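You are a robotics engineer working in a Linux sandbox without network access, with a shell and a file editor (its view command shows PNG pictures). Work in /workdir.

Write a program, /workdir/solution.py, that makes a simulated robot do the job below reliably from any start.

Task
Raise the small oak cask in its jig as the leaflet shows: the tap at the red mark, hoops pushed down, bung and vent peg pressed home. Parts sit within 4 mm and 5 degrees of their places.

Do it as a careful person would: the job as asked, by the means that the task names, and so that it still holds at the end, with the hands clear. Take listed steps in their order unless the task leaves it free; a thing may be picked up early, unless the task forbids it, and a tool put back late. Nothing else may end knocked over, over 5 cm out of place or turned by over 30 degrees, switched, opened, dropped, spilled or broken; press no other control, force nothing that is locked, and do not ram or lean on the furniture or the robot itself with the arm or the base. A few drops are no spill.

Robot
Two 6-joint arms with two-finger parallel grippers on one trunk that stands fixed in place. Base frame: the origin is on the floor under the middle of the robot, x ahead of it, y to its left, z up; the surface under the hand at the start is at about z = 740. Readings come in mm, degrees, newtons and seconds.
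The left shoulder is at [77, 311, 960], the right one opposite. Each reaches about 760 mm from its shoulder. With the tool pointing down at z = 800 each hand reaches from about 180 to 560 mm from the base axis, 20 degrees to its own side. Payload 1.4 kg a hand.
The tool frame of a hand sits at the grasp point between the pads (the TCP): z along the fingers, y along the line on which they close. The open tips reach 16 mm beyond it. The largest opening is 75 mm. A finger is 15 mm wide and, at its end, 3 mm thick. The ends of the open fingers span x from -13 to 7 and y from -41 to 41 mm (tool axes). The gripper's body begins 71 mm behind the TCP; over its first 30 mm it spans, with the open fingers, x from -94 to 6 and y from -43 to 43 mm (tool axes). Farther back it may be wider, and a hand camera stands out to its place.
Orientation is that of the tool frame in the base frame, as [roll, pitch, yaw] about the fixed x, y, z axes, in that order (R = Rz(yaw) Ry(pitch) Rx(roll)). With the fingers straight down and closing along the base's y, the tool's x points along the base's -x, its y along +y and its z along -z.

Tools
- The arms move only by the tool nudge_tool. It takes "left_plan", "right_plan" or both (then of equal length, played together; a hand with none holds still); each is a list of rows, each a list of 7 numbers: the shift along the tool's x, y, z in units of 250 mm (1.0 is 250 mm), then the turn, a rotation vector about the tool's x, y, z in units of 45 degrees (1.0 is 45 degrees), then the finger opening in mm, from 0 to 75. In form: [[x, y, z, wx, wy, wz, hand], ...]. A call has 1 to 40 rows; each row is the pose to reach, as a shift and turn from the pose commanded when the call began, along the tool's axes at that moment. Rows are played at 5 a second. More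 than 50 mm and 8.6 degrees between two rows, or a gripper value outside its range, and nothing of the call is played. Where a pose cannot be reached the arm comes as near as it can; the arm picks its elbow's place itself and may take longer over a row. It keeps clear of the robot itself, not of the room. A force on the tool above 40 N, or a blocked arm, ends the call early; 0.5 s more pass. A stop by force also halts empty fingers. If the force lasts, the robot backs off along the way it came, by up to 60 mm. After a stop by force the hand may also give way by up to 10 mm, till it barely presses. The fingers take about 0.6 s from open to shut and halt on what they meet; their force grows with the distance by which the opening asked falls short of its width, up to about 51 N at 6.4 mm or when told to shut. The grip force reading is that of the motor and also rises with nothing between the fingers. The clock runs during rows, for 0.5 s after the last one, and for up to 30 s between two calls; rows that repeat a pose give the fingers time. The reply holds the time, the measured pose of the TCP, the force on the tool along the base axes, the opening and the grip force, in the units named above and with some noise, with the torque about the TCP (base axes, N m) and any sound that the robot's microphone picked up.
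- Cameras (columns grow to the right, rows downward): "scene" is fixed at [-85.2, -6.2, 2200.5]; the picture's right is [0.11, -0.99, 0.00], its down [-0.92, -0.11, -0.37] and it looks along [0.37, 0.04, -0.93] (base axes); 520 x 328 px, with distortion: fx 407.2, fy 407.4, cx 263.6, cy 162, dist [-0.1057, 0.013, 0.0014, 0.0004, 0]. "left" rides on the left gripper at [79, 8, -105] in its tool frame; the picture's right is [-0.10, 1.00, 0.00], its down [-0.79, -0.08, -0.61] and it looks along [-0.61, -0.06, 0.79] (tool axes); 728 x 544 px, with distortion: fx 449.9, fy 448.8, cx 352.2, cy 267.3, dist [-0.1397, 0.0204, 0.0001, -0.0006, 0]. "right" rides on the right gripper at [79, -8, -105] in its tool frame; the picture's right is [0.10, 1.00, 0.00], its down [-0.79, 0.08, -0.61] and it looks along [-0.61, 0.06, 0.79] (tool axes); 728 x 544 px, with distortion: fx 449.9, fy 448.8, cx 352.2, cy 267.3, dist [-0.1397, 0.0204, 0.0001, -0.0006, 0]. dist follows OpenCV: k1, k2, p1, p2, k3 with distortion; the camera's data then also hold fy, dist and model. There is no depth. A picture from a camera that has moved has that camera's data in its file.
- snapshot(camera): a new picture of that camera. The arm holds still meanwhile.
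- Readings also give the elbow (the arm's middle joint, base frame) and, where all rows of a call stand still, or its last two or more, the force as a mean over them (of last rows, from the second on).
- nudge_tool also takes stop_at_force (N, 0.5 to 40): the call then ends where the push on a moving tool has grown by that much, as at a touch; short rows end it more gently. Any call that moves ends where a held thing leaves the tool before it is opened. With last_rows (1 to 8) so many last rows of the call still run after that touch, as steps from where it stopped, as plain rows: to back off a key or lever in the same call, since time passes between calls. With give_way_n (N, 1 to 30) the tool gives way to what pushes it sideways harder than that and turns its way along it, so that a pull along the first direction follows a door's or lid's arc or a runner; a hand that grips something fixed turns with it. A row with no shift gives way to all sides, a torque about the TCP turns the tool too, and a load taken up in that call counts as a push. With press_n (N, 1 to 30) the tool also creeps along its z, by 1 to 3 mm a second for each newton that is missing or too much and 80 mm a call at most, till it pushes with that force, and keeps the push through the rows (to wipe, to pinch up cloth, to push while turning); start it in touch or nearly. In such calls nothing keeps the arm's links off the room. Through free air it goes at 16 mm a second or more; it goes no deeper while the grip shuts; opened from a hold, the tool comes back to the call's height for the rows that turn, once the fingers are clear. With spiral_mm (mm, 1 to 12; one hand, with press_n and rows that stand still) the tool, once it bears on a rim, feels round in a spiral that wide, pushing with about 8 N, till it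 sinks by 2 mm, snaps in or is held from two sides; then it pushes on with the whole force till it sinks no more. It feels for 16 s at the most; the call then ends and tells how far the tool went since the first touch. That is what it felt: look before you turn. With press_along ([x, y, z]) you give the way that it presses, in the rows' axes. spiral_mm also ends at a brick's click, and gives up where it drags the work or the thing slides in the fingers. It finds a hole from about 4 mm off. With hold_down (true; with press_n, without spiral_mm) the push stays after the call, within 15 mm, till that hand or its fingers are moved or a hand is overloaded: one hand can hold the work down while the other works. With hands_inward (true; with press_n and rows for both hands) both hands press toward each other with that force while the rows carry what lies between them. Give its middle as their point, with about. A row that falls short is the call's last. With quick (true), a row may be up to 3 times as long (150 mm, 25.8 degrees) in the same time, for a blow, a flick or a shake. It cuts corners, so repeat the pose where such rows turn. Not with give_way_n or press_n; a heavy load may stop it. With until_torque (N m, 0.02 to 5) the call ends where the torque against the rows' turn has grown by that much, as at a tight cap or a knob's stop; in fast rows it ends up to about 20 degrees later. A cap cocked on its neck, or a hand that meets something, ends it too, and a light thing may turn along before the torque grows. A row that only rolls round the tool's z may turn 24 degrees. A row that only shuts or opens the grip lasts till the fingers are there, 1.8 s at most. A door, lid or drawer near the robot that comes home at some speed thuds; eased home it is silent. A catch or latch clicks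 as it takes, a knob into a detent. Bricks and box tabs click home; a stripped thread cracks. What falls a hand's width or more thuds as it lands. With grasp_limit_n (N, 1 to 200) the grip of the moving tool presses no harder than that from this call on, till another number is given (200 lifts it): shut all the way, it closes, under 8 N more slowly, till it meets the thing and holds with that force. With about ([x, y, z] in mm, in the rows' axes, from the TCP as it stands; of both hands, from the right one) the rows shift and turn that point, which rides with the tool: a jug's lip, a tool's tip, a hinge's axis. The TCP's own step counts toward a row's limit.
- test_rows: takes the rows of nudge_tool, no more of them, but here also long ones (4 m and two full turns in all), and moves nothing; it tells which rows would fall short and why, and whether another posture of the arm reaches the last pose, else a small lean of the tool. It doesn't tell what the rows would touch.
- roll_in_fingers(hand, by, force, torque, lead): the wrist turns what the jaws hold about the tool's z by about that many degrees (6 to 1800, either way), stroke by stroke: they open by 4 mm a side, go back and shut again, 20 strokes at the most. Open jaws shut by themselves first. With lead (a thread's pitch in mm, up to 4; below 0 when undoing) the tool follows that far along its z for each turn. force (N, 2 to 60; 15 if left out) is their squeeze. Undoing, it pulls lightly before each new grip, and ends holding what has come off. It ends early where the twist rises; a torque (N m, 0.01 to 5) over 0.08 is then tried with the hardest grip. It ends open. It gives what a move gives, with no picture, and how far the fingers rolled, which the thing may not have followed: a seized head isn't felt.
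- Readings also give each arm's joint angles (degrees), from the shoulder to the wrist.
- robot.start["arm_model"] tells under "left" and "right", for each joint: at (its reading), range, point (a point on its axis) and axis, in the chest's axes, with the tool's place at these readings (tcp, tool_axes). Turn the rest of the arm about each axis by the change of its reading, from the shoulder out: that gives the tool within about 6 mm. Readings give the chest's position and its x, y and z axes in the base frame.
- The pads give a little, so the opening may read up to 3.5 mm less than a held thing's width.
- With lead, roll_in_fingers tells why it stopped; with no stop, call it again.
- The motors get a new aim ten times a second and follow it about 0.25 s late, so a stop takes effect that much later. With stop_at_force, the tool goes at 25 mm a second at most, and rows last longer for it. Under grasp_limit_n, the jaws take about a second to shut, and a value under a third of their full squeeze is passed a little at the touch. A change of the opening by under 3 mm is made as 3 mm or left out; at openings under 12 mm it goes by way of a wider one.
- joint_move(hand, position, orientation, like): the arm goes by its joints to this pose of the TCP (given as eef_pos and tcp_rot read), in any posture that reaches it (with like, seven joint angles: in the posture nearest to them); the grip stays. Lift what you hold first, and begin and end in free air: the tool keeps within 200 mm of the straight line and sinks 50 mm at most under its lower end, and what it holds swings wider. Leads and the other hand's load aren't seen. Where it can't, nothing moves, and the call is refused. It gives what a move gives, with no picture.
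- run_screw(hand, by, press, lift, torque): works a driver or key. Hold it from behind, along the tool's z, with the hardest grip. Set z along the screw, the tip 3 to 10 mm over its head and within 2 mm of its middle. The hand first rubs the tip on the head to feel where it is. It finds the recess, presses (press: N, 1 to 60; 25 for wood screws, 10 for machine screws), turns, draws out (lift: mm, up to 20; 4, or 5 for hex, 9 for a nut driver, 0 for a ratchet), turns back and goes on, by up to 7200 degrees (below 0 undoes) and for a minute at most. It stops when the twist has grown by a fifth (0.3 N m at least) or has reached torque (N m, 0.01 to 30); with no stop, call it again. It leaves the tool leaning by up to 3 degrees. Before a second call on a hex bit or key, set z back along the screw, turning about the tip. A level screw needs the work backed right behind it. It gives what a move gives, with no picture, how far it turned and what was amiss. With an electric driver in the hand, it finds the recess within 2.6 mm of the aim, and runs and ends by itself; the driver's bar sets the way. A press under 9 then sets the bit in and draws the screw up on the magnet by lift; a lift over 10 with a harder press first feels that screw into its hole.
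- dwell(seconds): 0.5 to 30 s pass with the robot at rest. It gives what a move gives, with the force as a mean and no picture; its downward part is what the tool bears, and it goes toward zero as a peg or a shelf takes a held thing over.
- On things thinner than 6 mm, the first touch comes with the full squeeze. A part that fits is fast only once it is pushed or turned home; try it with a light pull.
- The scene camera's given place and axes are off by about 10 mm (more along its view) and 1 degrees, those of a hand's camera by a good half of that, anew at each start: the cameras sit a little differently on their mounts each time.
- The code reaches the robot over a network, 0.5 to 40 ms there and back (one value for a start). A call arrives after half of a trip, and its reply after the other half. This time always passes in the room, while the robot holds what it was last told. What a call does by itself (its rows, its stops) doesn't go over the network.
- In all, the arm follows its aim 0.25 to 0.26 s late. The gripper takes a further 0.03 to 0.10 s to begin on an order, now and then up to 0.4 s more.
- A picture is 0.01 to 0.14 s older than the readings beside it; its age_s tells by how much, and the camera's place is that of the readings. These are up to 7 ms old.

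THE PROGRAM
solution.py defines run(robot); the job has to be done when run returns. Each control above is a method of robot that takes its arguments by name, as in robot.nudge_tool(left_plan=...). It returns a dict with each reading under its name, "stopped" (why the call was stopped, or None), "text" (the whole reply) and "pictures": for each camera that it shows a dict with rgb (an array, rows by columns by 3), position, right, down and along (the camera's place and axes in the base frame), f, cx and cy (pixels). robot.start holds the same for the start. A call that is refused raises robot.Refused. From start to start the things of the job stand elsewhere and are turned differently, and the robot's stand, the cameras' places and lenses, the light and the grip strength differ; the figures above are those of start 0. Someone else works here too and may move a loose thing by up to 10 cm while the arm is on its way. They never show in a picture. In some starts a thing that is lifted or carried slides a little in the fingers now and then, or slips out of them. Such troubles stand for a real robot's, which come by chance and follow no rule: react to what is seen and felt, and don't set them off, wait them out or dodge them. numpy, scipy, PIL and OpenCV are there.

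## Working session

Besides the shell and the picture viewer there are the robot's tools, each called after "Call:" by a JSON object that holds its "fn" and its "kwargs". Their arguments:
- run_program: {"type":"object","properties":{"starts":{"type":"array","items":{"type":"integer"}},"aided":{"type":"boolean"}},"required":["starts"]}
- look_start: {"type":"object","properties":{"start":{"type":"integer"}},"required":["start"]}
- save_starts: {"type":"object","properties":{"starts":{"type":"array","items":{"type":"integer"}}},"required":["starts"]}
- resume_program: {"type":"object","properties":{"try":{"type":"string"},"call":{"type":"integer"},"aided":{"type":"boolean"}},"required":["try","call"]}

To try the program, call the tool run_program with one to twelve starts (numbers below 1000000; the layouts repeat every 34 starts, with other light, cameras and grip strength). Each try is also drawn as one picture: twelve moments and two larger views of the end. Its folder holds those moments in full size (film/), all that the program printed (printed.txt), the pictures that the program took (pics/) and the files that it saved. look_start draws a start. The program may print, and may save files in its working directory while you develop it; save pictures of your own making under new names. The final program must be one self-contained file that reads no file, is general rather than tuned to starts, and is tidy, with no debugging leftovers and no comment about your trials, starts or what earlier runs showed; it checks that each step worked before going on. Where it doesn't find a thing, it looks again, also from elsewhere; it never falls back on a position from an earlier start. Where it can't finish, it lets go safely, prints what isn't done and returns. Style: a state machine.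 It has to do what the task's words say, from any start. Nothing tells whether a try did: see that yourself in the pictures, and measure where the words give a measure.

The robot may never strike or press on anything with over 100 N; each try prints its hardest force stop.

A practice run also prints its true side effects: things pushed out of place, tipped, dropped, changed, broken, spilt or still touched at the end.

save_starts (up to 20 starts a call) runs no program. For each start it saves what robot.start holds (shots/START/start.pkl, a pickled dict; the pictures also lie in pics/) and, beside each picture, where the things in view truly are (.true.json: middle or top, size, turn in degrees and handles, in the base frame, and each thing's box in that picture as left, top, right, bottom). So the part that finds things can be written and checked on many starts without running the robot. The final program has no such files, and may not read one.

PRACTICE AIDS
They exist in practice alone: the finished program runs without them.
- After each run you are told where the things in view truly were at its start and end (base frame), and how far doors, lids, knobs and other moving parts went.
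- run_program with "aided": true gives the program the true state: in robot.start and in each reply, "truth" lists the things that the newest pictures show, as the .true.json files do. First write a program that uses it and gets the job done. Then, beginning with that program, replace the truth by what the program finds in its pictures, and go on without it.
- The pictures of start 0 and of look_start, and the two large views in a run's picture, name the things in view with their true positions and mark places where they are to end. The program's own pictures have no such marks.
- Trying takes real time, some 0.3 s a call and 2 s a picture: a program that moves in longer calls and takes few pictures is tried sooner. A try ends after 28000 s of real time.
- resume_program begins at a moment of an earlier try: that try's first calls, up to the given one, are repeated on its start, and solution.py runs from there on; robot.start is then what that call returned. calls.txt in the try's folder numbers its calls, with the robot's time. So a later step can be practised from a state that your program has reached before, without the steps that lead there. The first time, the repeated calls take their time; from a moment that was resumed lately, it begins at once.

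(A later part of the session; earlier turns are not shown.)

```bash
cd /workdir/dev; cat src/00* src/10_geom.py src/20_kin.py src/30_shape.py src/35* src/36*
```

```text
"""Raises the oak cask in its jig.

Lengths are mm and angles degrees unless a name says otherwise; poses are 4x4 matrices.
The file has five layers: geometry, arm models, shapes and vision, motion, and the job's state machine.
"""
import itertools
from contextlib import contextmanager, suppress
from functools import lru_cache
from types import SimpleNamespace

import cv2
import numpy as np
from numpy.linalg import inv
from scipy import ndimage
from scipy.sparse.csgraph import dijkstra
from scipy.spatial import ConvexHull
from scipy.spatial.distance import cdist
from scipy.spatial.transform import Rotation

HANDS = ("left", "right")
TABLE = 740.0
UP = np.array([0.0, 0.0, 1.0])


class Trouble(Exception):
    """A step did not go as intended; the state machine decides what to do about it."""


# ---------------------------------------------------------------- geometry

def norm(v):
    return np.linalg.norm(v, axis=-1)


def unit(v):
    v = np.asarray(v, float)
    return v / np.maximum(norm(v), 1e-12)[..., None]


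def wrap(angle, period=360.0):
    return (angle + period / 2) % period - period / 2


def shift(x, y, z):
    x, y, z = np.broadcast_arrays(x, y, z)
    T = np.zeros(x.shape + (4, 4)) + np.eye(4)
    T[..., 0, 3], T[..., 1, 3], T[..., 2, 3] = x, y, z
    return T


def turn(axis, angle):
    """Rotation about the x, y or z axis (0, 1, 2); the angle may be an array."""
    angle = np.radians(angle)
    i, j = (axis + 1) % 3, (axis + 2) % 3
    T = np.zeros(np.shape(angle) + (4, 4)) + np.eye(4)
    T[..., i, i] = T[..., j, j] = np.cos(angle)
    T[..., j, i] = np.sin(angle)
    T[..., i, j] = -np.sin(angle)
    return T


def pose(R, p):
    T = np.eye(4)
    T[:3, :3], T[:3, 3] = R, p
    return T


def apply(T, points):
    """Points moved by one pose or by a stack of poses."""
    moved = np.asarray(points, float) @ np.swapaxes(T[..., :3, :3], -1, -2)
    return moved + (T[:3, 3] if T.ndim == 2 else T[..., None, :3, 3])


def twist(x):
    """Pose from a shift and a rotation vector (six numbers, or rows of six)."""
    x = np.asarray(x, float)
    T = shift(x[..., 0], x[..., 1], x[..., 2])
    T[..., :3, :3] = Rotation.from_rotvec(np.radians(x[..., 3:])).as_matrix()
    return T


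def untwist(T):
    return np.concatenate([T[..., :3, 3], np.degrees(Rotation.from_matrix(T[..., :3, :3]).as_rotvec())], -1)


def between(A, B, steps):
    """Poses on the straight way from A (left out) to B."""
    return A @ twist(np.arange(1, steps + 1)[:, None] / steps * untwist(inv(A) @ B))


def heading(v):
    return np.degrees(np.arctan2(v[..., 1], v[..., 0]))


def tilt(T):
    return np.degrees(np.arccos(np.clip(T[..., 2, 2], -1, 1)))


def on_table(x, y, yaw=0.0, z=0.0):
    return shift(x, y, TABLE + z) @ turn(2, yaw)


def ring(radius, z, count, phase=0.0):
    a = np.radians(phase) + np.arange(count) * 2 * np.pi / count
    return np.c_[radius * np.cos(a), radius * np.sin(a), np.full(count, float(z))]


def grid(*axes):
    return [g.ravel() for g in np.meshgrid(*[np.asarray(a, float) for a in axes], indexing="ij")]


DOWN = turn(1, 180.0)


# ---------------------------------------------------------------- arm models

class Kinematics:
    """One arm as its readings see it. Joints: base, shoulder, elbow, wrist pitch, wrist yaw, roll."""

    def __init__(self, start, hand):
        model = start["arm_model"][hand]
        real = [0, 1, 3, 4, 5, 6]
        point = np.array(model["point"])[real] + start["chest position"]
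        axis = unit(np.array(model["axis"])[real])
        tool = pose(np.array(model["tool_axes"]).T, np.add(model["tcp"], start["chest position"]))
        wrist = point[5] + axis[5] * ((point[4] - point[5]) @ axis[5])
        self.base = np.r_[point[0, :2], point[1, 2]]
        self.offset = norm(point[1] - self.base)
        self.links = norm(np.diff([point[1], point[2], point[3], wrist], axis=0))
        self.wrist = apply(inv(tool), wrist)
        self.limits = np.array([[-170.0, 170.0]] * 6)
        q = self.solve(tool)[0]
        sense = np.sign((self.forward(q)[2] * axis).sum(1))[:, None]
        travel = np.array(model["range"])[real] - np.array(model["at"])[real, None]
        self.limits = np.sort(q[:, None] + sense * travel, axis=1)

    def forward(self, q):
        """Tool pose, and a point and an axis for each joint; q may hold many postures."""
        q = np.asarray(q, float)
        T = shift(*self.base) @ turn(2, q[..., 0])
        frames = [T]
        for k, step in enumerate([(self.offset, 0, 0), (0, 0, self.links[0]), (0, 0, self.links[1])]):
            T = T @ shift(*step) @ turn(1, q[..., k + 1])
            frames.append(T)
        T = T @ shift(0, 0, self.links[2]) @ turn(0, q[..., 4])
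        frames += [T, T]
        points = np.stack([F[..., :3, 3] for F in frames], -2)
        axes = np.stack([F[..., :3, k] for F, k in zip(frames, (2, 1, 1, 1, 0, 2))], -2)
        return T @ turn(2, q[..., 5]) @ shift(*-self.wrist), points, axes

    def tool(self, q):
        return self.forward(q)[0]

    def jacobian(self, q):
        """Tool velocity (mm) and turn (rad) for one radian of each joint."""
        T, points, axes = self.forward(q)
        return np.r_[np.cross(axes, T[:3, 3] - points).T, axes.T]

    def solve(self, T):
        """Joint angles for tool poses, and how many degrees they keep from the nearest limit."""
        d = T[..., :3, :3] @ self.wrist + T[..., :3, 3] - self.base
        base = heading(d)
        R = turn(2, -base) @ T
        pitch = np.degrees(np.arctan2(R[..., 0, 2], R[..., 2, 2])) % 360
        yaw = -np.degrees(np.arcsin(np.clip(R[..., 1, 2], -1, 1)))
        roll = np.degrees(np.arctan2(R[..., 1, 0], R[..., 1, 1]))
        upper, fore, hand = self.links
        out = norm(d[..., :2]) - self.offset - hand * np.sin(np.radians(pitch))
        up = d[..., 2] - hand * np.cos(np.radians(pitch))
        cosine = (out ** 2 + up ** 2 - upper ** 2 - fore ** 2) / (2 * upper * fore)
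        elbow = np.arccos(np.clip(cosine, -1, 1))
        shoulder = np.arctan2(out, up) - np.arctan2(fore * np.sin(elbow), upper + fore * np.cos(elbow))
        shoulder, elbow = np.degrees(shoulder), np.degrees(elbow)
        q = np.stack([base, shoulder, elbow, pitch - shoulder - elbow, yaw, roll], -1)
        room = np.minimum(self.room(q), np.where(cosine < 1, elbow - 12, -12 - 100 * (cosine - 1)))
        return q, room

    def room(self, q):
        return np.minimum(q - self.limits[:, 0], self.limits[:, 1] - q).min(-1)


def nominal_mount(hand):
    """The hand camera's place in the tool frame as it is meant to be."""
    side = 1 if hand == "left" else -1
    axes = np.c_[[-0.0975 * side, 0.9952, 0], [-0.7873, -0.0771 * side, -0.6122], [-0.6093, -0.0597 * side, 0.7907]]
    return pose(Rotation.from_matrix(axes).as_matrix(), [79.2, 7.8 * side, -105.0])


class Calibration:
    """Where the tool and its camera truly are for given readings.

    The unknowns are joint offsets, the camera's mount, the arm's base and the sag of four joints
    under the weight of the hand. They are found from sightings of the fingers and of the jig.
    """

    MEAN = np.r_[np.zeros(18), 0.0, 0.0, 0.45, 0.3]
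    SIGMA = np.r_[1, 1.5, 1.5, 1.5, 1.5, 2, 3.3, 3.3, 6.5, 0.33, 0.33, 0.33, 6, 6, 6, 1.2, 1.2, 1.2, 0.25, 0.25, 0.4, 0.4]

    def __init__(self, kinematics, hand):
        self.kinematics, self.nominal = kinematics, nominal_mount(hand)
        self.values, self.sightings, self.mounts = self.MEAN.copy(), [], []
        self.covariance = np.diag(self.SIGMA ** 2)

    def mount(self, values=None):
        return self.nominal @ twist((self.values if values is None else values)[..., 6:12])

    def _base(self, values):
        return shift(*self.kinematics.base) @ twist(values[..., 12:18]) @ shift(*-self.kinematics.base)

    def _bend(self, q, values):
        T, points, axes = self.kinematics.forward(q)
        mass = T[..., :3, :3] @ [-40.0, 0.0, -120.0] + T[..., :3, 3]
        torque = -0.011 * np.cross(axes, mass[..., None, :] - points)[..., 2]
        zero = 0 * values[..., :1]
        return values[..., :6] + torque * np.concatenate([zero, values[..., 18:], zero], -1)

    def tool(self, q, values=None):
        values = self.values if values is None else values
        return self._base(values) @ self.kinematics.tool(q + self._bend(q, values))

    def solve(self, T):
        """Readings at which the tool is at T, and how many degrees they keep from the nearest limit."""
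        true, room = self.kinematics.solve(inv(self._base(self.values)) @ T)
        q = true - self._bend(true - self._bend(true, self.values), self.values)
        return q, np.minimum(self.kinematics.room(q), np.minimum(room + 4, q[..., 2] - 12))

    def doubt(self, q):
        """One sigma of the camera's pose at q, in the camera's frame."""
        trials = self.values + np.linalg.cholesky(self.covariance).T
        return np.sqrt((untwist(inv(self.tool(q) @ self.mount()) @ self.tool(q, trials) @ self.mount(trials)) ** 2).sum(0))

    def update(self, jig, jig_sigma):
        """Refits the unknowns, with the jig free to move on the table by jig_sigma; returns the jig's pose."""
        sigma = np.r_[self.SIGMA, jig_sigma]
        state = np.r_[(self.values - self.MEAN) / self.SIGMA, 0, 0, 0]
        for _ in range(6):
            trials = (state + np.r_[np.zeros((1, 25)), 1e-4 * np.eye(25)]) * sigma
            values = trials[:, :22] + self.MEAN
            jigs = jig @ shift(trials[:, 22], trials[:, 23], 0) @ turn(2, trials[:, 24])
            errors = [(untwist(inv(seen) @ self.mount(values)), weight) for seen, weight in self.mounts]
            errors += [(untwist(inv(jigs @ seen) @ self.tool(q, values) @ self.mount(values)), weight)
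                       for q, seen, weight in self.sightings]
            errors = [error @ weight for error, weight in errors]
            errors = np.hstack([np.zeros((26, 0))] + [error / (1 + (error[0] ** 2).sum() / 20) ** 0.5 for error in errors])
            J = (errors[1:] - errors[0]).T * 1e4
            covariance = inv(J.T @ J + np.eye(25))
            state = state - covariance @ (J.T @ errors[0] + state)
        self.values = self.MEAN + state[:22] * self.SIGMA
        self.covariance = covariance[:22, :22] * np.outer(self.SIGMA, self.SIGMA)
        x, y, yaw = state[22:] * jig_sigma
        return jig @ shift(x, y, 0) @ turn(2, yaw)


def weight_of(covariance, floor):
    return np.linalg.cholesky(inv(covariance + np.diag(np.square(floor))))


# ---------------------------------------------------------------- shapes

# Log colour of an upright face against the table top: lightness, red over green, green over blue.
MATERIALS = {
    "table": (-0.4, 0, 0), "jig": (-0.25, -0.53, -0.12), "mark": (-0.15, 0.96, -0.03), "lid": (0.18, 0.03, 0.22),
    "pine": (0.18, -0.03, 0.12), "oak": (0.08, 0.1, 0.32), "brass": (-0.35, 0.0, 0.62), "iron": (-0.15, -0.16, -0.17),
    "copper": (-0.5, 0.36, 0.42), "rubber": (-0.12, 0.68, 0.31), "hand": (-0.45, -0.19, -0.19), "unknown": (0.7, -0.25, -0.2),
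}
KIND = {name: k for k, name in enumerate(MATERIALS)}
TO_TONES = np.array([[1 / 3, 1, 0], [1 / 3, -1, 1], [1 / 3, 0, -1]])
TONES = np.array(list(MATERIALS.values()))
COLOURS = TONES @ inv(TO_TONES)
TOP_LIGHT = 0.4
WOODS = [KIND["lid"], KIND["pine"]]


class Shape:
    """A rigid thing made of convex blocks and of tubes along z. It serves sight and collision alike."""

    def __init__(self, spacing=7.0):
        self.spacing = spacing
        self.planes, self.kinds, self.tubes = np.zeros((0, 16, 4)), [], []
        self.edges = np.zeros((0, 4, 3))
        self.corners = np.zeros((0, 3))

    def _cover(self, points):
        self.corners = np.r_[self.corners, points]
        low, high = self.corners.min(0), self.corners.max(0)
        self.middle, self.half = (low + high) / 2, (high - low) / 2

    def line(self, a, b, left=UP, right=-UP):
        """An edge from a to b between faces with the given normals."""
        count = int(norm(b - a) / self.spacing + 0.7)
        points = a + (b - a) * (np.arange(count)[:, None] + 0.5) / max(count, 1)
        rows = np.stack(np.broadcast_arrays(points, unit(b - a), left, right), 1)
        self.edges = np.r_[self.edges, rows]

    def block(self, corners, material, edges=True):
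        corners = np.asarray(corners, float)
        hull = ConvexHull(corners)
        faces = hull.equations
        same = np.abs(faces[:, None] - faces).max(-1) < 1e-4
        first = np.unique(same.argmax(1))
        self.planes = np.r_[self.planes, faces[np.resize(first, 16)][None]]
        self.kinds.append(KIND[material])
        self._cover(corners)
        for i, k in itertools.product(range(len(faces) if edges else 0), range(3)):
            j = hull.neighbors[i, k]
            if i < j and not same[i, j]:
                self.line(*corners[np.delete(hull.simplices[i], k)], faces[i, :3], faces[j, :3])
        return self

    def prism(self, outline, z0, z1, material, edges=True):
        return self.block([(p[0], p[1], z) for p in outline for z in (z0, z1)], material, edges)

    def box(self, x0, x1, y0, y1, z0, z1, material, edges=True):
        return self.prism([(x0, y0), (x1, y0), (x1, y1), (x0, y1)], z0, z1, material, edges)

    def tube(self, inner, outer, z0, z1, material):
        self.tubes.append((inner, outer, z0, z1, KIND[material]))
        for (radius, side), (z, lid) in itertools.product(((outer, 1), (inner, -1)), ((z1, 1), (z0, -1))):
            if radius:
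                out = ring(1, 0, max(12, int(2 * np.pi * radius / self.spacing)), 1.0)
                rows = np.broadcast_arrays(out * radius + UP * z, np.cross(UP, out), out * side, UP * lid)
                self.edges = np.r_[self.edges, np.stack(rows, 1)]
        self._cover(np.r_[ring(outer, z0, 24), ring(outer, z1, 24)])
        return self

    @lru_cache(None)
    def skin(self):
        """Some seventy points spread over the edges."""
        points = self.edges[:, 0]
        chosen, far = [0], np.full(len(points), np.inf)
        while len(chosen) < min(70, len(points)):
            far = np.minimum(far, norm(points - points[chosen[-1]]))
            chosen.append(far.argmax())
        return points[chosen]

    def outline(self, eye):
        """Points and directions of the edges that can show from the eye."""
        point, along, left, right = self.edges.transpose(1, 0, 2)
        a, b = [((eye - point) * face).sum(1) > 0 for face in (left, right)]
        keep = (a != b) | (a & ((left * right).sum(1) < 0.8))
        points, directions = [point[keep]], [along[keep]]
        for _, outer, z0, z1, _ in self.tubes:
            if norm(eye[:2]) > 1.5 * outer:
                half = np.arccos(outer / norm(eye[:2]))
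                count = int((z1 - z0) / self.spacing + 0.7)
                a, z = grid(np.radians(heading(eye)) + [-half, half], z0 + (z1 - z0) * (np.arange(count) + 0.5) / max(count, 1))
                points.append(np.c_[outer * np.cos(a), outer * np.sin(a), z])
                directions.append(np.tile(UP, (len(z), 1)))
        return np.concatenate(points), np.concatenate(directions)

    def cast(self, eye, rays):
        """Depth, material and surface normal where rays from the eye first meet the shape."""
        depth, kind, normal = np.full(len(rays), np.inf), np.zeros(len(rays), int), np.zeros((len(rays), 3))
        rays = np.where(np.abs(rays) < 1e-9, 1e-9, rays)
        ends = (self.middle - eye + np.multiply.outer([-1, 1], self.half)[:, None]) / rays
        near = np.flatnonzero(np.maximum(ends.min(0).max(1), 0) < ends.max(0).min(1))
        rays = rays[near]

        def note(t, material, facing):
            closer = (t > 0) & (t < depth[near])
            at = near[closer]
            depth[at], kind[at], normal[at] = t[closer], material, facing[closer]

        for planes, material in zip(self.planes, self.kinds) if len(near) else ():
            rate = rays @ planes[:, :3].T
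            t = -(planes[:, :3] @ eye + planes[:, 3]) / np.where(np.abs(rate) < 1e-12, 1e-12, rate)
            entry = np.where(rate < 0, t, -np.inf)
            first = entry.max(1)
            note(np.where(first < np.where(rate < 0, np.inf, t).min(1), first, -1), material, planes[entry.argmax(1), :3])
        for inner, outer, z0, z1, material in self.tubes if len(near) else ():
            flat = (rays[:, :2] ** 2).sum(1)
            mid = -(rays[:, :2] @ eye[:2]) / flat
            miss = ((eye[:2] + rays[:, :2] * mid[:, None]) ** 2).sum(1)
            wide, narrow = [np.sqrt(np.maximum(r * r - miss, 0) / flat) for r in (outer, inner)]
            lids = np.sort((np.array([z0, z1]) - eye[2]) / rays[:, 2:], axis=1)
            for a, b, side in ((mid - wide, mid - narrow, 1), (mid + narrow, mid + wide, -1)):
                t = np.maximum(a, lids[:, 0])
                wall = side * unit((eye + rays * t[:, None]) * [1, 1, 0])
                facing = np.where((t > a)[:, None], -np.sign(rays[:, 2:]) * UP, wall)
                note(np.where(t < np.minimum(b, lids[:, 1]), t, -1), material, facing)
        return depth, kind, normal

    def distance(self, points, radii):
        """Gap between spheres and the shape; never overestimated."""
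        beyond = np.abs(points - self.middle) - self.half
        gap = norm(np.maximum(beyond, 0)) - radii
        near = np.flatnonzero(gap < 25)
        if len(near):
            p = points[near]
            parts = [np.full(len(p), np.inf)]
            if len(self.planes):
                parts.append((np.tensordot(p, self.planes[..., :3], (1, 2)) + self.planes[..., 3]).max(2).min(1))
            for inner, outer, z0, z1, _ in self.tubes:
                r = norm(p[:, :2])
                side = np.maximum(r - outer, inner - r if inner else -outer)
                height = np.maximum(p[:, 2] - z1, z0 - p[:, 2])
                parts.append(np.hypot(np.maximum(side, 0), np.maximum(height, 0)) + np.minimum(np.maximum(side, height), 0))
            exact = np.min(parts, 0) - radii[near]
            gap[near] = np.where(beyond[near].max(1) > 0, np.maximum(exact, gap[near]), exact)
        return gap


class Body:
    """A shape at a pose in the room. Its stand is the rack, tray or jig that it sits in, if any."""

    def __init__(self, name, shape, at, stand=None):
        self.name, self.shape, self.pose, self.stand = name, shape, at, stand

    def centre(self):
        return apply(self.pose, self.shape.middle)


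FINGER_FRONT = np.array([[6.3, 1.6, 15.8], [6.4, 4.06, 5.0], [6.7, 7.0, -12.9], [6.0, 18.3, -37.5], [8.0, 23.7, -57.0]])
FINGER_BACK = np.array([[-3.9, -0.3, 15.8], [-14.15, -0.3, 5.0], [-30.0, 0.6, -12.9], [-46.5, 0.8, -37.5], [-80.0, 0.6, -57.0]])


@lru_cache(60)
def hand_shape(width):
    """The gripper in its tool frame at an opening; only the finger edges that are known well are marked."""
    shape = Shape(3.0)
    for side in (1, -1):
        front, back = [(line + [0, width / 2, 0]) * [1, side, 1] for line in (FINGER_FRONT, FINGER_BACK)]
        inner, outer = front.copy(), back.copy()
        inner[:, 1] = side * width / 2
        outer[:, 1] += side * np.array([1.9, 3.5, 4.5, 8.0, 20.0])
        for k in range(4):
            shape.block(np.concatenate([line[k:k + 2] for line in (front, back, inner, outer)]), "hand", False)
            shape.line(front[k], front[k + 1])
            if k < 3 and width > 45:
                shape.line(back[k], back[k + 1])
        shape.line(front[0], inner[0] - [0, side * 0.2, 0])
    shape.box(-96, 8, -45, 45, -86, -57, "unknown", False)
    return shape.box(-80, -10, -35, 35, -240, -86, "unknown", False)


def stave_shape(tap):
    """A stave in the cask's frame: it stands on z = 0 with its round face toward +x."""
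    shape, half = Shape(4.5), np.radians(17.85)

    def section(z, outer):
        a = np.linspace(-half, half, 7)
        return np.r_[np.c_[outer * np.cos(a), outer * np.sin(a), np.full(7, z)],
                     [(52.8, side * 52.8 * np.tan(half), z) for side in (1, -1)]]

    for run in STAVE_RUNS:
        for lower, upper in zip(run, run[1:]):
            shape.block(np.r_[section(*lower), section(*upper)], "oak")
    angles = np.linspace(-half, half, 5)
    for pair in zip(angles, angles[1:]):
        shape.block([(r * np.cos(a), r * np.sin(a), z) for a in pair for r, z in STAVE_RIM], "oak")
    for box in TAP if tap else ():
        shape.box(*box, "brass", False)
    return shape


STAVE_RUNS = [[(0, 62.4), (20.5, 62.4)], [(20.5, 64), (42, 68.1), (62, 70.1), (91.8, 70.1)],
              [(91.8, 67.6), (107, 67.2), (130, 65)], [(130, 62.5), (142, 62.3)]]
STAVE_RIM = [(62.3, 142), (62, 146), (60.6, 150), (57, 150), (56.5, 142)]
TAP = [(66, 97, -7.5, 7.5, 34, 50), (83, 93, -4.5, 4.5, 27, 36), (84, 92, -15, 15, 50, 59)]
STAVE, TAP_STAVE = stave_shape(False), stave_shape(True)
JIG = (Shape().box(-95, 90, -90, 90, 0, 14, "jig").tube(68.3, 75.3, 13, 22, "jig")
       .prism(ring(55.4, 0, 10, 18), 13, 28, "jig").prism([(-93.7, -12.3), (-93.7, 12.3), (-76.5, 0)], 14.7, 15, "mark"))
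IRON = Shape().tube(62.7, 64.85, 0, 20, "iron")
COPPER = Shape().tube(67.8, 69.3, 0, 16, "copper")
BOTTOM = Shape().prism(ring(55.3, 0, 10), 0, 8.3, "lid").box(-40, 40, -8, 8, 1, 22, "lid")
HEAD = Shape(6.0).tube(10.3, 55.7, 0, 8, "lid").tube(10.3, 18.8, 1, 21, "lid")
BUNG = Shape(3.0).tube(4.1, 14.6, 13, 28, "rubber").tube(4.1, 10, 0, 13.5, "rubber")
PEG = Shape(2.5).tube(0, 6, 13, 36.5, "pine").tube(0, 4, 0, 13.5, "pine")
RACK = Shape().box(-135.5, 135.5, -27, 37.1, 0, 26.2, "pine")
TRAY = Shape(5.0).box(-50, 50, -22, 22, 0, 19.4, "pine")
SOCKETS = [shift(52 * k, 1, 6) @ turn(2, -90) @ turn(1, 1.0) @ shift(-61, 0, 0) for k in range(-2, 3)]
TRAY_SEATS = {"bung": shift(-25.5, 0, 7), "peg": shift(24, 0, 7)}
WEIGHTS = {STAVE: 0.45, TAP_STAVE: 0.6, IRON: 1.2, COPPER: 0.85, BOTTOM: 0.55, HEAD: 0.55, BUNG: 0.1, PEG: 0.0}


def resting(shape, roll, pitch):
    """The pose of a shape that is rolled about its z, tipped over, and laid on the plane z = 0."""
    turned = turn(1, -pitch) @ turn(2, roll) @ shift(*-shape.middle)
    return shift(0, 0, -apply(turned, shape.corners)[:, 2].min()) @ turned


FALLEN = {STAVE: [(0, 90), (180, 90), (108, 90), (-108, 90)], TAP_STAVE: [(0, 90), (180, 110), (85, 90), (-85, 90)],
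          BUNG: [(0, 0), (0, 90)], PEG: [(0, 0), (0, 90)]}cat: 'src/00*': No such file or directory
```

```bash
cd /workdir/dev; cat src/40_sight.py
```

```text
# ---------------------------------------------------------------- sight

class View:
    """One picture, and the pose of the camera that took it."""

    def __init__(self, picture, at, hand=None):
        self.rgb = picture["rgb"]
        self.pose, self.hand = at, hand
        self.focal = np.array([picture["f"], picture.get("fy", picture["f"])], np.float32)
        self.centre = np.array([picture["cx"], picture["cy"]], np.float32)
        self.lens = [float(k) for k in picture.get("dist", [0] * 5)]
        self.size = np.array([self.rgb.shape[1], self.rgb.shape[0] * (0.79 if hand else 1)])
        self.covered = np.zeros(self.rgb.shape[:2], np.uint8)

    @lru_cache(4)
    def light(self):
        """The picture in linear light, and its logarithm."""
        linear = cv2.GaussianBlur(cv2.LUT(self.rgb, np.float32(np.linspace(0, 1, 256) ** 2.2)), (0, 0), 0.7)
        return linear, cv2.log(255 * cv2.pow(linear, 1 / 2.2) + 8)

    def cover(self, blocks):
        """Marks the pixels that convex blocks hide, each given by its corners."""
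        for corners in blocks:
            outline = cv2.convexHull(self.project(corners).astype(np.int32))
            cv2.fillConvexPoly(self.covered, outline, 1)
            cv2.polylines(self.covered, [outline], True, 1, 8)

    def pixels(self, points):
        """Where points given in the camera's frame appear."""
        depth = np.maximum(points[..., 2], 1.0)
        x, y = points[..., 0] / depth, points[..., 1] / depth
        r = np.minimum(x * x + y * y, 2.0)
        k1, k2, p1, p2, k3 = self.lens
        gain = 1 + r * (k1 + r * (k2 + r * k3))
        bent = [x * gain + 2 * p1 * x * y + p2 * (r + 2 * x * x), y * gain + p1 * (r + 2 * y * y) + 2 * p2 * x * y]
        return np.stack(bent, -1) * self.focal + self.centre

    def project(self, points):
        return self.pixels(apply(inv(self.pose), points))

    def inside(self, pixels, border=5):
        return ((pixels > border) & (pixels < self.size - border)).all(-1)

    @lru_cache(32)
    def materials(self):
        """How likely each material is at each pixel (0 to 255); a hand camera's picture is halved for this."""
        tones = self.light()[1] @ TO_TONES.astype(np.float32)
        pixels, shown = self.shows(np.stack(grid(np.arange(230, 740, 9), np.arange(-480, 560, 9), [TABLE]), -1))
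        bare = sample(tones, pixels[None, shown if shown.sum() > 50 else slice(None)])[0]
        common = np.median(bare, 0)
        for _ in range(3):
            common = np.median(bare[np.argsort(norm((bare - common) * [0.2, 1, 1]))[:len(bare) // 2]], 0)
        tones = (cv2.pyrDown(tones) if self.hand else tones) - common
        odds = []
        for kind, tone in enumerate(np.float32(TONES)):
            away = tones - tone
            away[..., 0] -= np.clip(away[..., 0], 0.2 * (kind == KIND["table"]), TOP_LIGHT)
            odds.append(cv2.pow(1 + (away * away) @ np.float32([0.2, 0.055, 0.07]) ** -2 / 6, -5))
        return np.uint8(255 * np.array(odds) / (sum(odds) + 0.003))

    def chance(self, kinds, pixels):
        """How likely it is that the pixels show one of some materials."""
        return sample(self.materials()[kinds].sum(0, np.float32), pixels / (2 if self.hand else 1)) / 255

    def shows(self, points):
        """Pixels of points, and which of them lie in the picture and clear of the fingers."""
        seen = apply(inv(self.pose), points)
        pixels = self.pixels(seen)
        shown = self.inside(pixels) & (norm(seen[..., :2]) < 1.3 * seen[..., 2])
        return pixels, shown & (sample(self.covered, pixels.reshape(-1, pixels.shape[-2], 2)).reshape(shown.shape) == 0)

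    @lru_cache(3)
    def slopes(self, blur):
        """Steps of log colour to the right and downward, at a scale of so many pixels."""
        soft = cv2.GaussianBlur(self.light()[1], (0, 0), blur)
        return [cv2.Sobel(soft, -1, dx, 1 - dx, ksize=1, scale=1.25 * np.hypot(blur, 1.5)) for dx in (1, 0)]


def sample(image, pixels):
    pixels = np.ascontiguousarray(pixels, np.float32)
    return cv2.remap(image, pixels, None, cv2.INTER_LINEAR, borderMode=cv2.BORDER_REPLICATE)


def cast(scene, eye, rays):
    """Depth, material and normal of what each ray meets first, the table included."""
    depth = np.where(rays[:, 2] < -1e-3, (TABLE - eye[2]) / np.minimum(rays[:, 2], -1e-3), 1e4)
    beyond = (np.abs(eye[:2] + rays[:, :2] * depth[:, None] - [510, 80]) > [370, 580]).any(1)
    kind, normal = np.where(beyond, KIND["unknown"], KIND["table"]), np.tile(UP, (len(rays), 1))
    for body in scene:
        R = body.pose[:3, :3]
        t, material, facing = body.shape.cast(apply(inv(body.pose), eye), rays @ R)
        closer = t < depth
        depth[closer], kind[closer], normal[closer] = t[closer], material[closer], facing[closer] @ R.T
    return depth, kind, normal


def expect(view, body, scene, most=420):
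    """The edges of a body that should show in a view, each with the colour step to look for."""
    to_camera = inv(view.pose) @ body.pose
    points, along = body.shape.outline(inv(to_camera)[:3, 3])
    seen, along = apply(to_camera, points), along @ to_camera[:3, :3].T
    across = np.cross(unit(seen), along)
    keep = np.flatnonzero((seen[:, 2] > 40) & view.inside(view.pixels(seen)) & (norm(across) > 0.25))
    keep = keep[np.linspace(0, len(keep) - 1, min(len(keep), 2 * most)).astype(int)]
    points, seen, along, across = points[keep], seen[keep], along[keep], unit(across[keep])
    reach = norm(seen)
    probes = unit(seen) + np.multiply.outer(np.array([0.4, -0.4, 2.2, -2.2]) / view.focal[0], across)
    depth, kind, normal = cast(scene, view.pose[:3, 3], unit(probes).reshape(-1, 3) @ view.pose[:3, :3].T)
    depth, kind, normal = depth.reshape(4, -1), kind.reshape(4, -1), normal.reshape(4, -1, 3)
    shown = np.abs(np.minimum(depth[0], depth[1]) - reach) < 2.5
    differs = (kind[0] != kind[1]) | (np.abs(depth[0] - depth[1]) > 4) | ((normal[0] * normal[1]).sum(1) < 0.8)
    vague = kind == KIND["unknown"]
    clean = (kind[:2] == kind[2:]).all(0) & (depth > reach + np.where(vague, 25, -12)).all(0)
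    colour = COLOURS[kind] + TOP_LIGHT * normal[..., 2:]
    step = (colour[0] + colour[2] - colour[1] - colour[3]) / 2
    light = step.mean(1, keepdims=True)
    probe = unit((step - light) / 0.08 ** 2 + light / 0.33 ** 2)
    signed = ((kind[0] != kind[1]) | (np.abs(light[:, 0]) > 0.17)) & ~vague.any(0)
    probe[~signed] = unit([1, 1, 1])
    pixels = view.pixels(seen)
    tangent = unit(view.pixels(seen + along) - pixels)
    normal = np.c_[-tangent[:, 1], tangent[:, 0]]
    normal *= np.sign(((view.pixels(seen + across) - pixels) * normal).sum(1))[:, None]
    keep = np.flatnonzero(shown & differs & clean)
    keep = keep[np.linspace(0, len(keep) - 1, min(len(keep), most)).astype(int)]
    return SimpleNamespace(
        view=view, body=body, points=points[keep], pixels=pixels[keep], normal=normal[keep], probe=probe[keep],
        size=np.clip((step * probe).sum(1) * signed, 0.25, 0.6)[keep], signed=signed[keep], firm=(kind[0] != kind[1])[keep])


def measure(edges, reach):
    """Adds to expected edges the four likeliest offsets (pixels along their normals) and their strengths."""
    count = len(edges.points)
    steps = np.arange(-reach - 1, reach + 2)
    tangent = edges.normal[:, ::-1] * [-1, 1]
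    at = (edges.pixels[:, None, None] + edges.normal[:, None, None] * steps[:, None, None]
          + tangent[:, None, None] * np.linspace(-2.4, 2.4, 5)[:, None]).reshape(count, -1, 2)
    linear, log = [sample(image, at).reshape(count, -1, 5, 3).mean(2) for image in edges.view.light()]
    response = ((log[:, 2:] - log[:, :-2]) * edges.probe[:, None]).sum(2) / (0.3 * edges.size[:, None])
    response = np.where(edges.signed[:, None], response, np.abs(response))
    peak = np.where((response == ndimage.maximum_filter1d(response, 3, axis=1)) & (response > 0.3), response, 0)
    peak[:, [0, -1]] = 0
    rows, best = np.arange(count)[:, None], np.argsort(-peak, axis=1)[:, :4]
    edges.strength = np.minimum(peak[rows, best], 1) ** 1.5 * np.where(edges.firm, 1, 0.6)[:, None]
    best = np.clip(best, 2, 2 * reach - 2)
    change = (linear[:, 2:] - linear[:, :-2]) / (linear.mean(1, keepdims=True) + 1e-3)
    curve = np.stack([(change[rows, best + k] * change[rows, best]).sum(2) for k in range(-2, 3)], -1)
    top = curve[..., 1:4].argmax(-1) + 1
    a, b, c = [np.take_along_axis(curve, (top + k)[..., None], -1)[..., 0] for k in (-1, 0, 1)]
    edges.offset = best + top - 2 - reach + np.clip(0.5 * (c - a) / np.maximum(2 * b - a - c, 1e-9), -0.7, 0.7)
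    return edges


class Loose:
    """Lets the pose of a body or a view vary: by so many mm and degrees (one sigma) in a pivot frame."""

    def __init__(self, thing, sigma, pivot=np.eye(4), riders=()):
        self.thing, self.sigma = thing, np.asarray(sigma, float)
        self.frame = thing.pose @ pivot
        self.seats = {item: inv(self.frame) @ item.pose for item in (thing, *riders)}
        self.state, self.covariance = np.zeros(6), np.eye(6)

    def poses(self, item, states):
        return self.frame @ twist(states * self.sigma) @ self.seats[item]

    def set(self, state):
        self.state = state
        for item in self.seats:
            item.pose = self.poses(item, state)

    def moves(self, edges):
        return edges.view in self.seats or edges.body in self.seats

    def pixels(self, edges, states):
        camera, body = [self.poses(item, states) if item in self.seats else item.pose for item in (edges.view, edges.body)]
        return edges.view.pixels(apply(inv(camera) @ body, edges.points))


def thin(edges, count):
    """The firmest edges, at most so many."""
    order = np.flatnonzero(edges.firm if edges.firm.sum() > 25 else np.ones_like(edges.firm))
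    order = order[np.linspace(0, len(order) - 1, min(len(order), count)).astype(int)]
    return SimpleNamespace(**{k: v[order] if isinstance(v, np.ndarray) else v for k, v in vars(edges).items()})


def agreement(edges, pixels, blur):
    """How well the picture shows the expected steps at each set of pixels, summed over the edges."""
    right, down = [sample(slope, pixels) for slope in edges.view.slopes(blur)]
    response = ((right * edges.normal[:, :1] + down * edges.normal[:, 1:]) * edges.probe).sum(-1) / edges.size
    response = np.where(edges.signed, response, 0.5 * np.abs(response))
    return (np.clip(response, -0.2, 0.8) * edges.view.inside(pixels, 2)).sum(-1)


def close_in(loose, expected):
    """Coarse step: draws poses from the prior and closes in on those that suit the pictures best."""
    expected = [thin(e, max(30, 130 // len(expected))) for e in expected]
    rng = np.random.default_rng(0)
    states = np.r_[[loose.state], rng.normal(size=(2500, 6)) * 1.2]
    for blur, spread in ((5.0, 0.3), (3.0, 0.15), (2.0, 0.07), (1.5, 0.0)):
        score = sum(agreement(e, loose.pixels(e, states), blur) for e in expected) - 0.25 * (states ** 2).sum(1)
        best = states[np.argsort(-score)[:30]]
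        states = np.r_[best, best[(rng.random(1200) ** 2 * 30).astype(int)] + spread * rng.normal(size=(1200, 6))]
    loose.set(best[0])


def shares(residual, strength, scale):
    weight = strength * np.exp(-0.5 * (residual / scale) ** 2)
    return weight / (weight.sum(1, keepdims=True) + 0.12)


def fit(views, bodies, scene, loose, coarse=()):
    """Moves the loose things until the edges of the bodies lie on the edges in the pictures.

    scene(view) lists all that the view may show. Returns for each body the share of its edges against other
    materials that were found, their number, and the share found of the fainter edges within it.
    """
    def expected(wanted=lambda view, body: True):
        pairs = [(view, body) for view in views for body in bodies if wanted(view, body)]
        return [e for e in (expect(view, body, scene(view)) for view, body in pairs) if len(e.points) > 3]

    for k, item in enumerate(coarse):
        unsure = [thing for later in coarse[k + 1:] for thing in later.seats]
        edges = expected(lambda view, body: (body in item.seats) != (view in item.seats) and body not in unsure)
        if edges:
            close_in(item, edges)
    nudges = np.r_[np.zeros((1, 6)), 1e-3 * np.eye(6)]
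    size = 6 * len(loose)
    for reach, scales in ((11, (5, 4, 3, 2.5)), (6, (2, 1.5, 1.2, 1.2, 1.2))):
        marks = [measure(e, reach) for e in expected()]
        for scale in scales:
            A, b = np.eye(size), -np.concatenate([np.zeros(0)] + [item.state for item in loose])
            for e in marks:
                J = np.zeros((len(e.points), size))
                for k, item in enumerate(loose):
                    if item.moves(e):
                        moved = item.pixels(e, item.state + nudges)
                        J[:, 6 * k:6 * k + 6] = 1e3 * ((moved[1:] - moved[0]) * e.normal).sum(-1).T
                now = ((e.view.project(apply(e.body.pose, e.points)) - e.pixels) * e.normal).sum(1)
                residual = e.offset - now[:, None]
                e.found = shares(residual, e.strength, scale)
                weight = e.found / (0.8 * scale ** 2)
                A += (J.T * weight.sum(1)) @ J
                b += J.T @ (weight * residual).sum(1)
            covariance = inv(A)
            for k, item in enumerate(loose):
                part = slice(6 * k, 6 * k + 6)
                item.set(item.state + (1.3 if scale > 1.2 else 1) * covariance[part] @ b)
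                item.covariance = covariance[part, part] * np.outer(item.sigma, item.sigma)
    result = {}
    for body in bodies:
        found, firm = np.hstack([np.zeros((2, 0))] + [[e.found.sum(1), e.firm] for e in marks if e.body is body])
        share, faint, overall = [(found * part).sum() / (0.88 * part.sum() + 2) for part in (firm, 1 - firm, 1 + 0 * firm)]
        result[body] = SimpleNamespace(share=share, faint=faint, overall=overall, count=int(firm.sum()))
    return result


def mosaic(views, x, y, z, kinds):
    """Maps at height z of how likely some materials are, and of how well each place was seen."""
    points = np.stack(grid(x, y, [TABLE + z]), -1).reshape(len(x), len(y), 3)
    likely, weight = np.zeros((len(kinds), len(x), len(y))), np.full((len(x), len(y)), 1e-3)
    for view in views:
        pixels, shown = view.shows(points)
        steep = shown * unit(view.pose[:3, 3] - points)[..., 2] ** 3
        likely += [steep * view.chance(WOODS if kind in WOODS else [kind], pixels) for kind in kinds]
        weight += steep
    return np.float32(likely / weight), weight


def candidates(views, shape, yaws, middle, reach, count, rest=np.eye(4), step=2.5):
    """The likeliest poses of a shape that rests on the table in a given way, from the colours in the views."""
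    x, y = [np.arange(c - r, c + r, step) for c, r in zip(middle, reach)]
    corners = apply(rest, shape.corners)
    _, width, height = np.ptp(corners, axis=0)
    kinds = sorted({*shape.kinds, *(tube[4] for tube in shape.tubes)} - {KIND["unknown"]})
    likely, weight = mosaic(views, x, y, corners[:, 2].min() + 0.6 * height, kinds + [KIND["oak"]])
    hidden = np.float32(np.where(weight < 0.01, 0.35, 0.5 * likely[-1]))
    size = int((norm(corners[:, :2]).max() + 0.5 * height + 14) / step)
    down = np.stack(grid(*[np.arange(-size, size + 1) * step] * 2, [-1e4]), -1)
    scores = []
    for yaw in yaws:
        back = inv(turn(2, yaw) @ rest)
        depth, kind, _ = [a.reshape(2 * size + 1, -1) for a in shape.cast(apply(back, UP * 1e4), unit(down) @ back[:3, :3].T)]
        solid = np.isfinite(depth)
        gap = ndimage.distance_transform_edt(~solid) * step
        around = np.minimum(gap / (0.5 * height), 1) * (gap < 0.5 * height + 12)
        score = 0
        for material, alike in zip(kinds, likely):
            on = solid & (kind == material)
            inside, outside = [cv2.filter2D(image, -1, np.float32(part / max(part.sum(), 1)), borderType=cv2.BORDER_CONSTANT)
                               for image, part in ((alike + hidden, on), (alike, around))]
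            score = score + (inside - outside) * (1 if on.sum() > 0.1 * solid.sum() else 0.3)
        scores.append(score)
    scores, found = np.array(scores), []
    while len(found) < count and scores.max() > 0.12:
        k, i, j = np.unravel_index(scores.argmax(), scores.shape)
        found.append((on_table(x[i], y[j], yaws[k]) @ rest, scores[k, i, j]))
        scores[:, np.hypot(x[:, None] - x[i], y - y[j]) < max(12, 0.3 * width)] = 0
    return found
```

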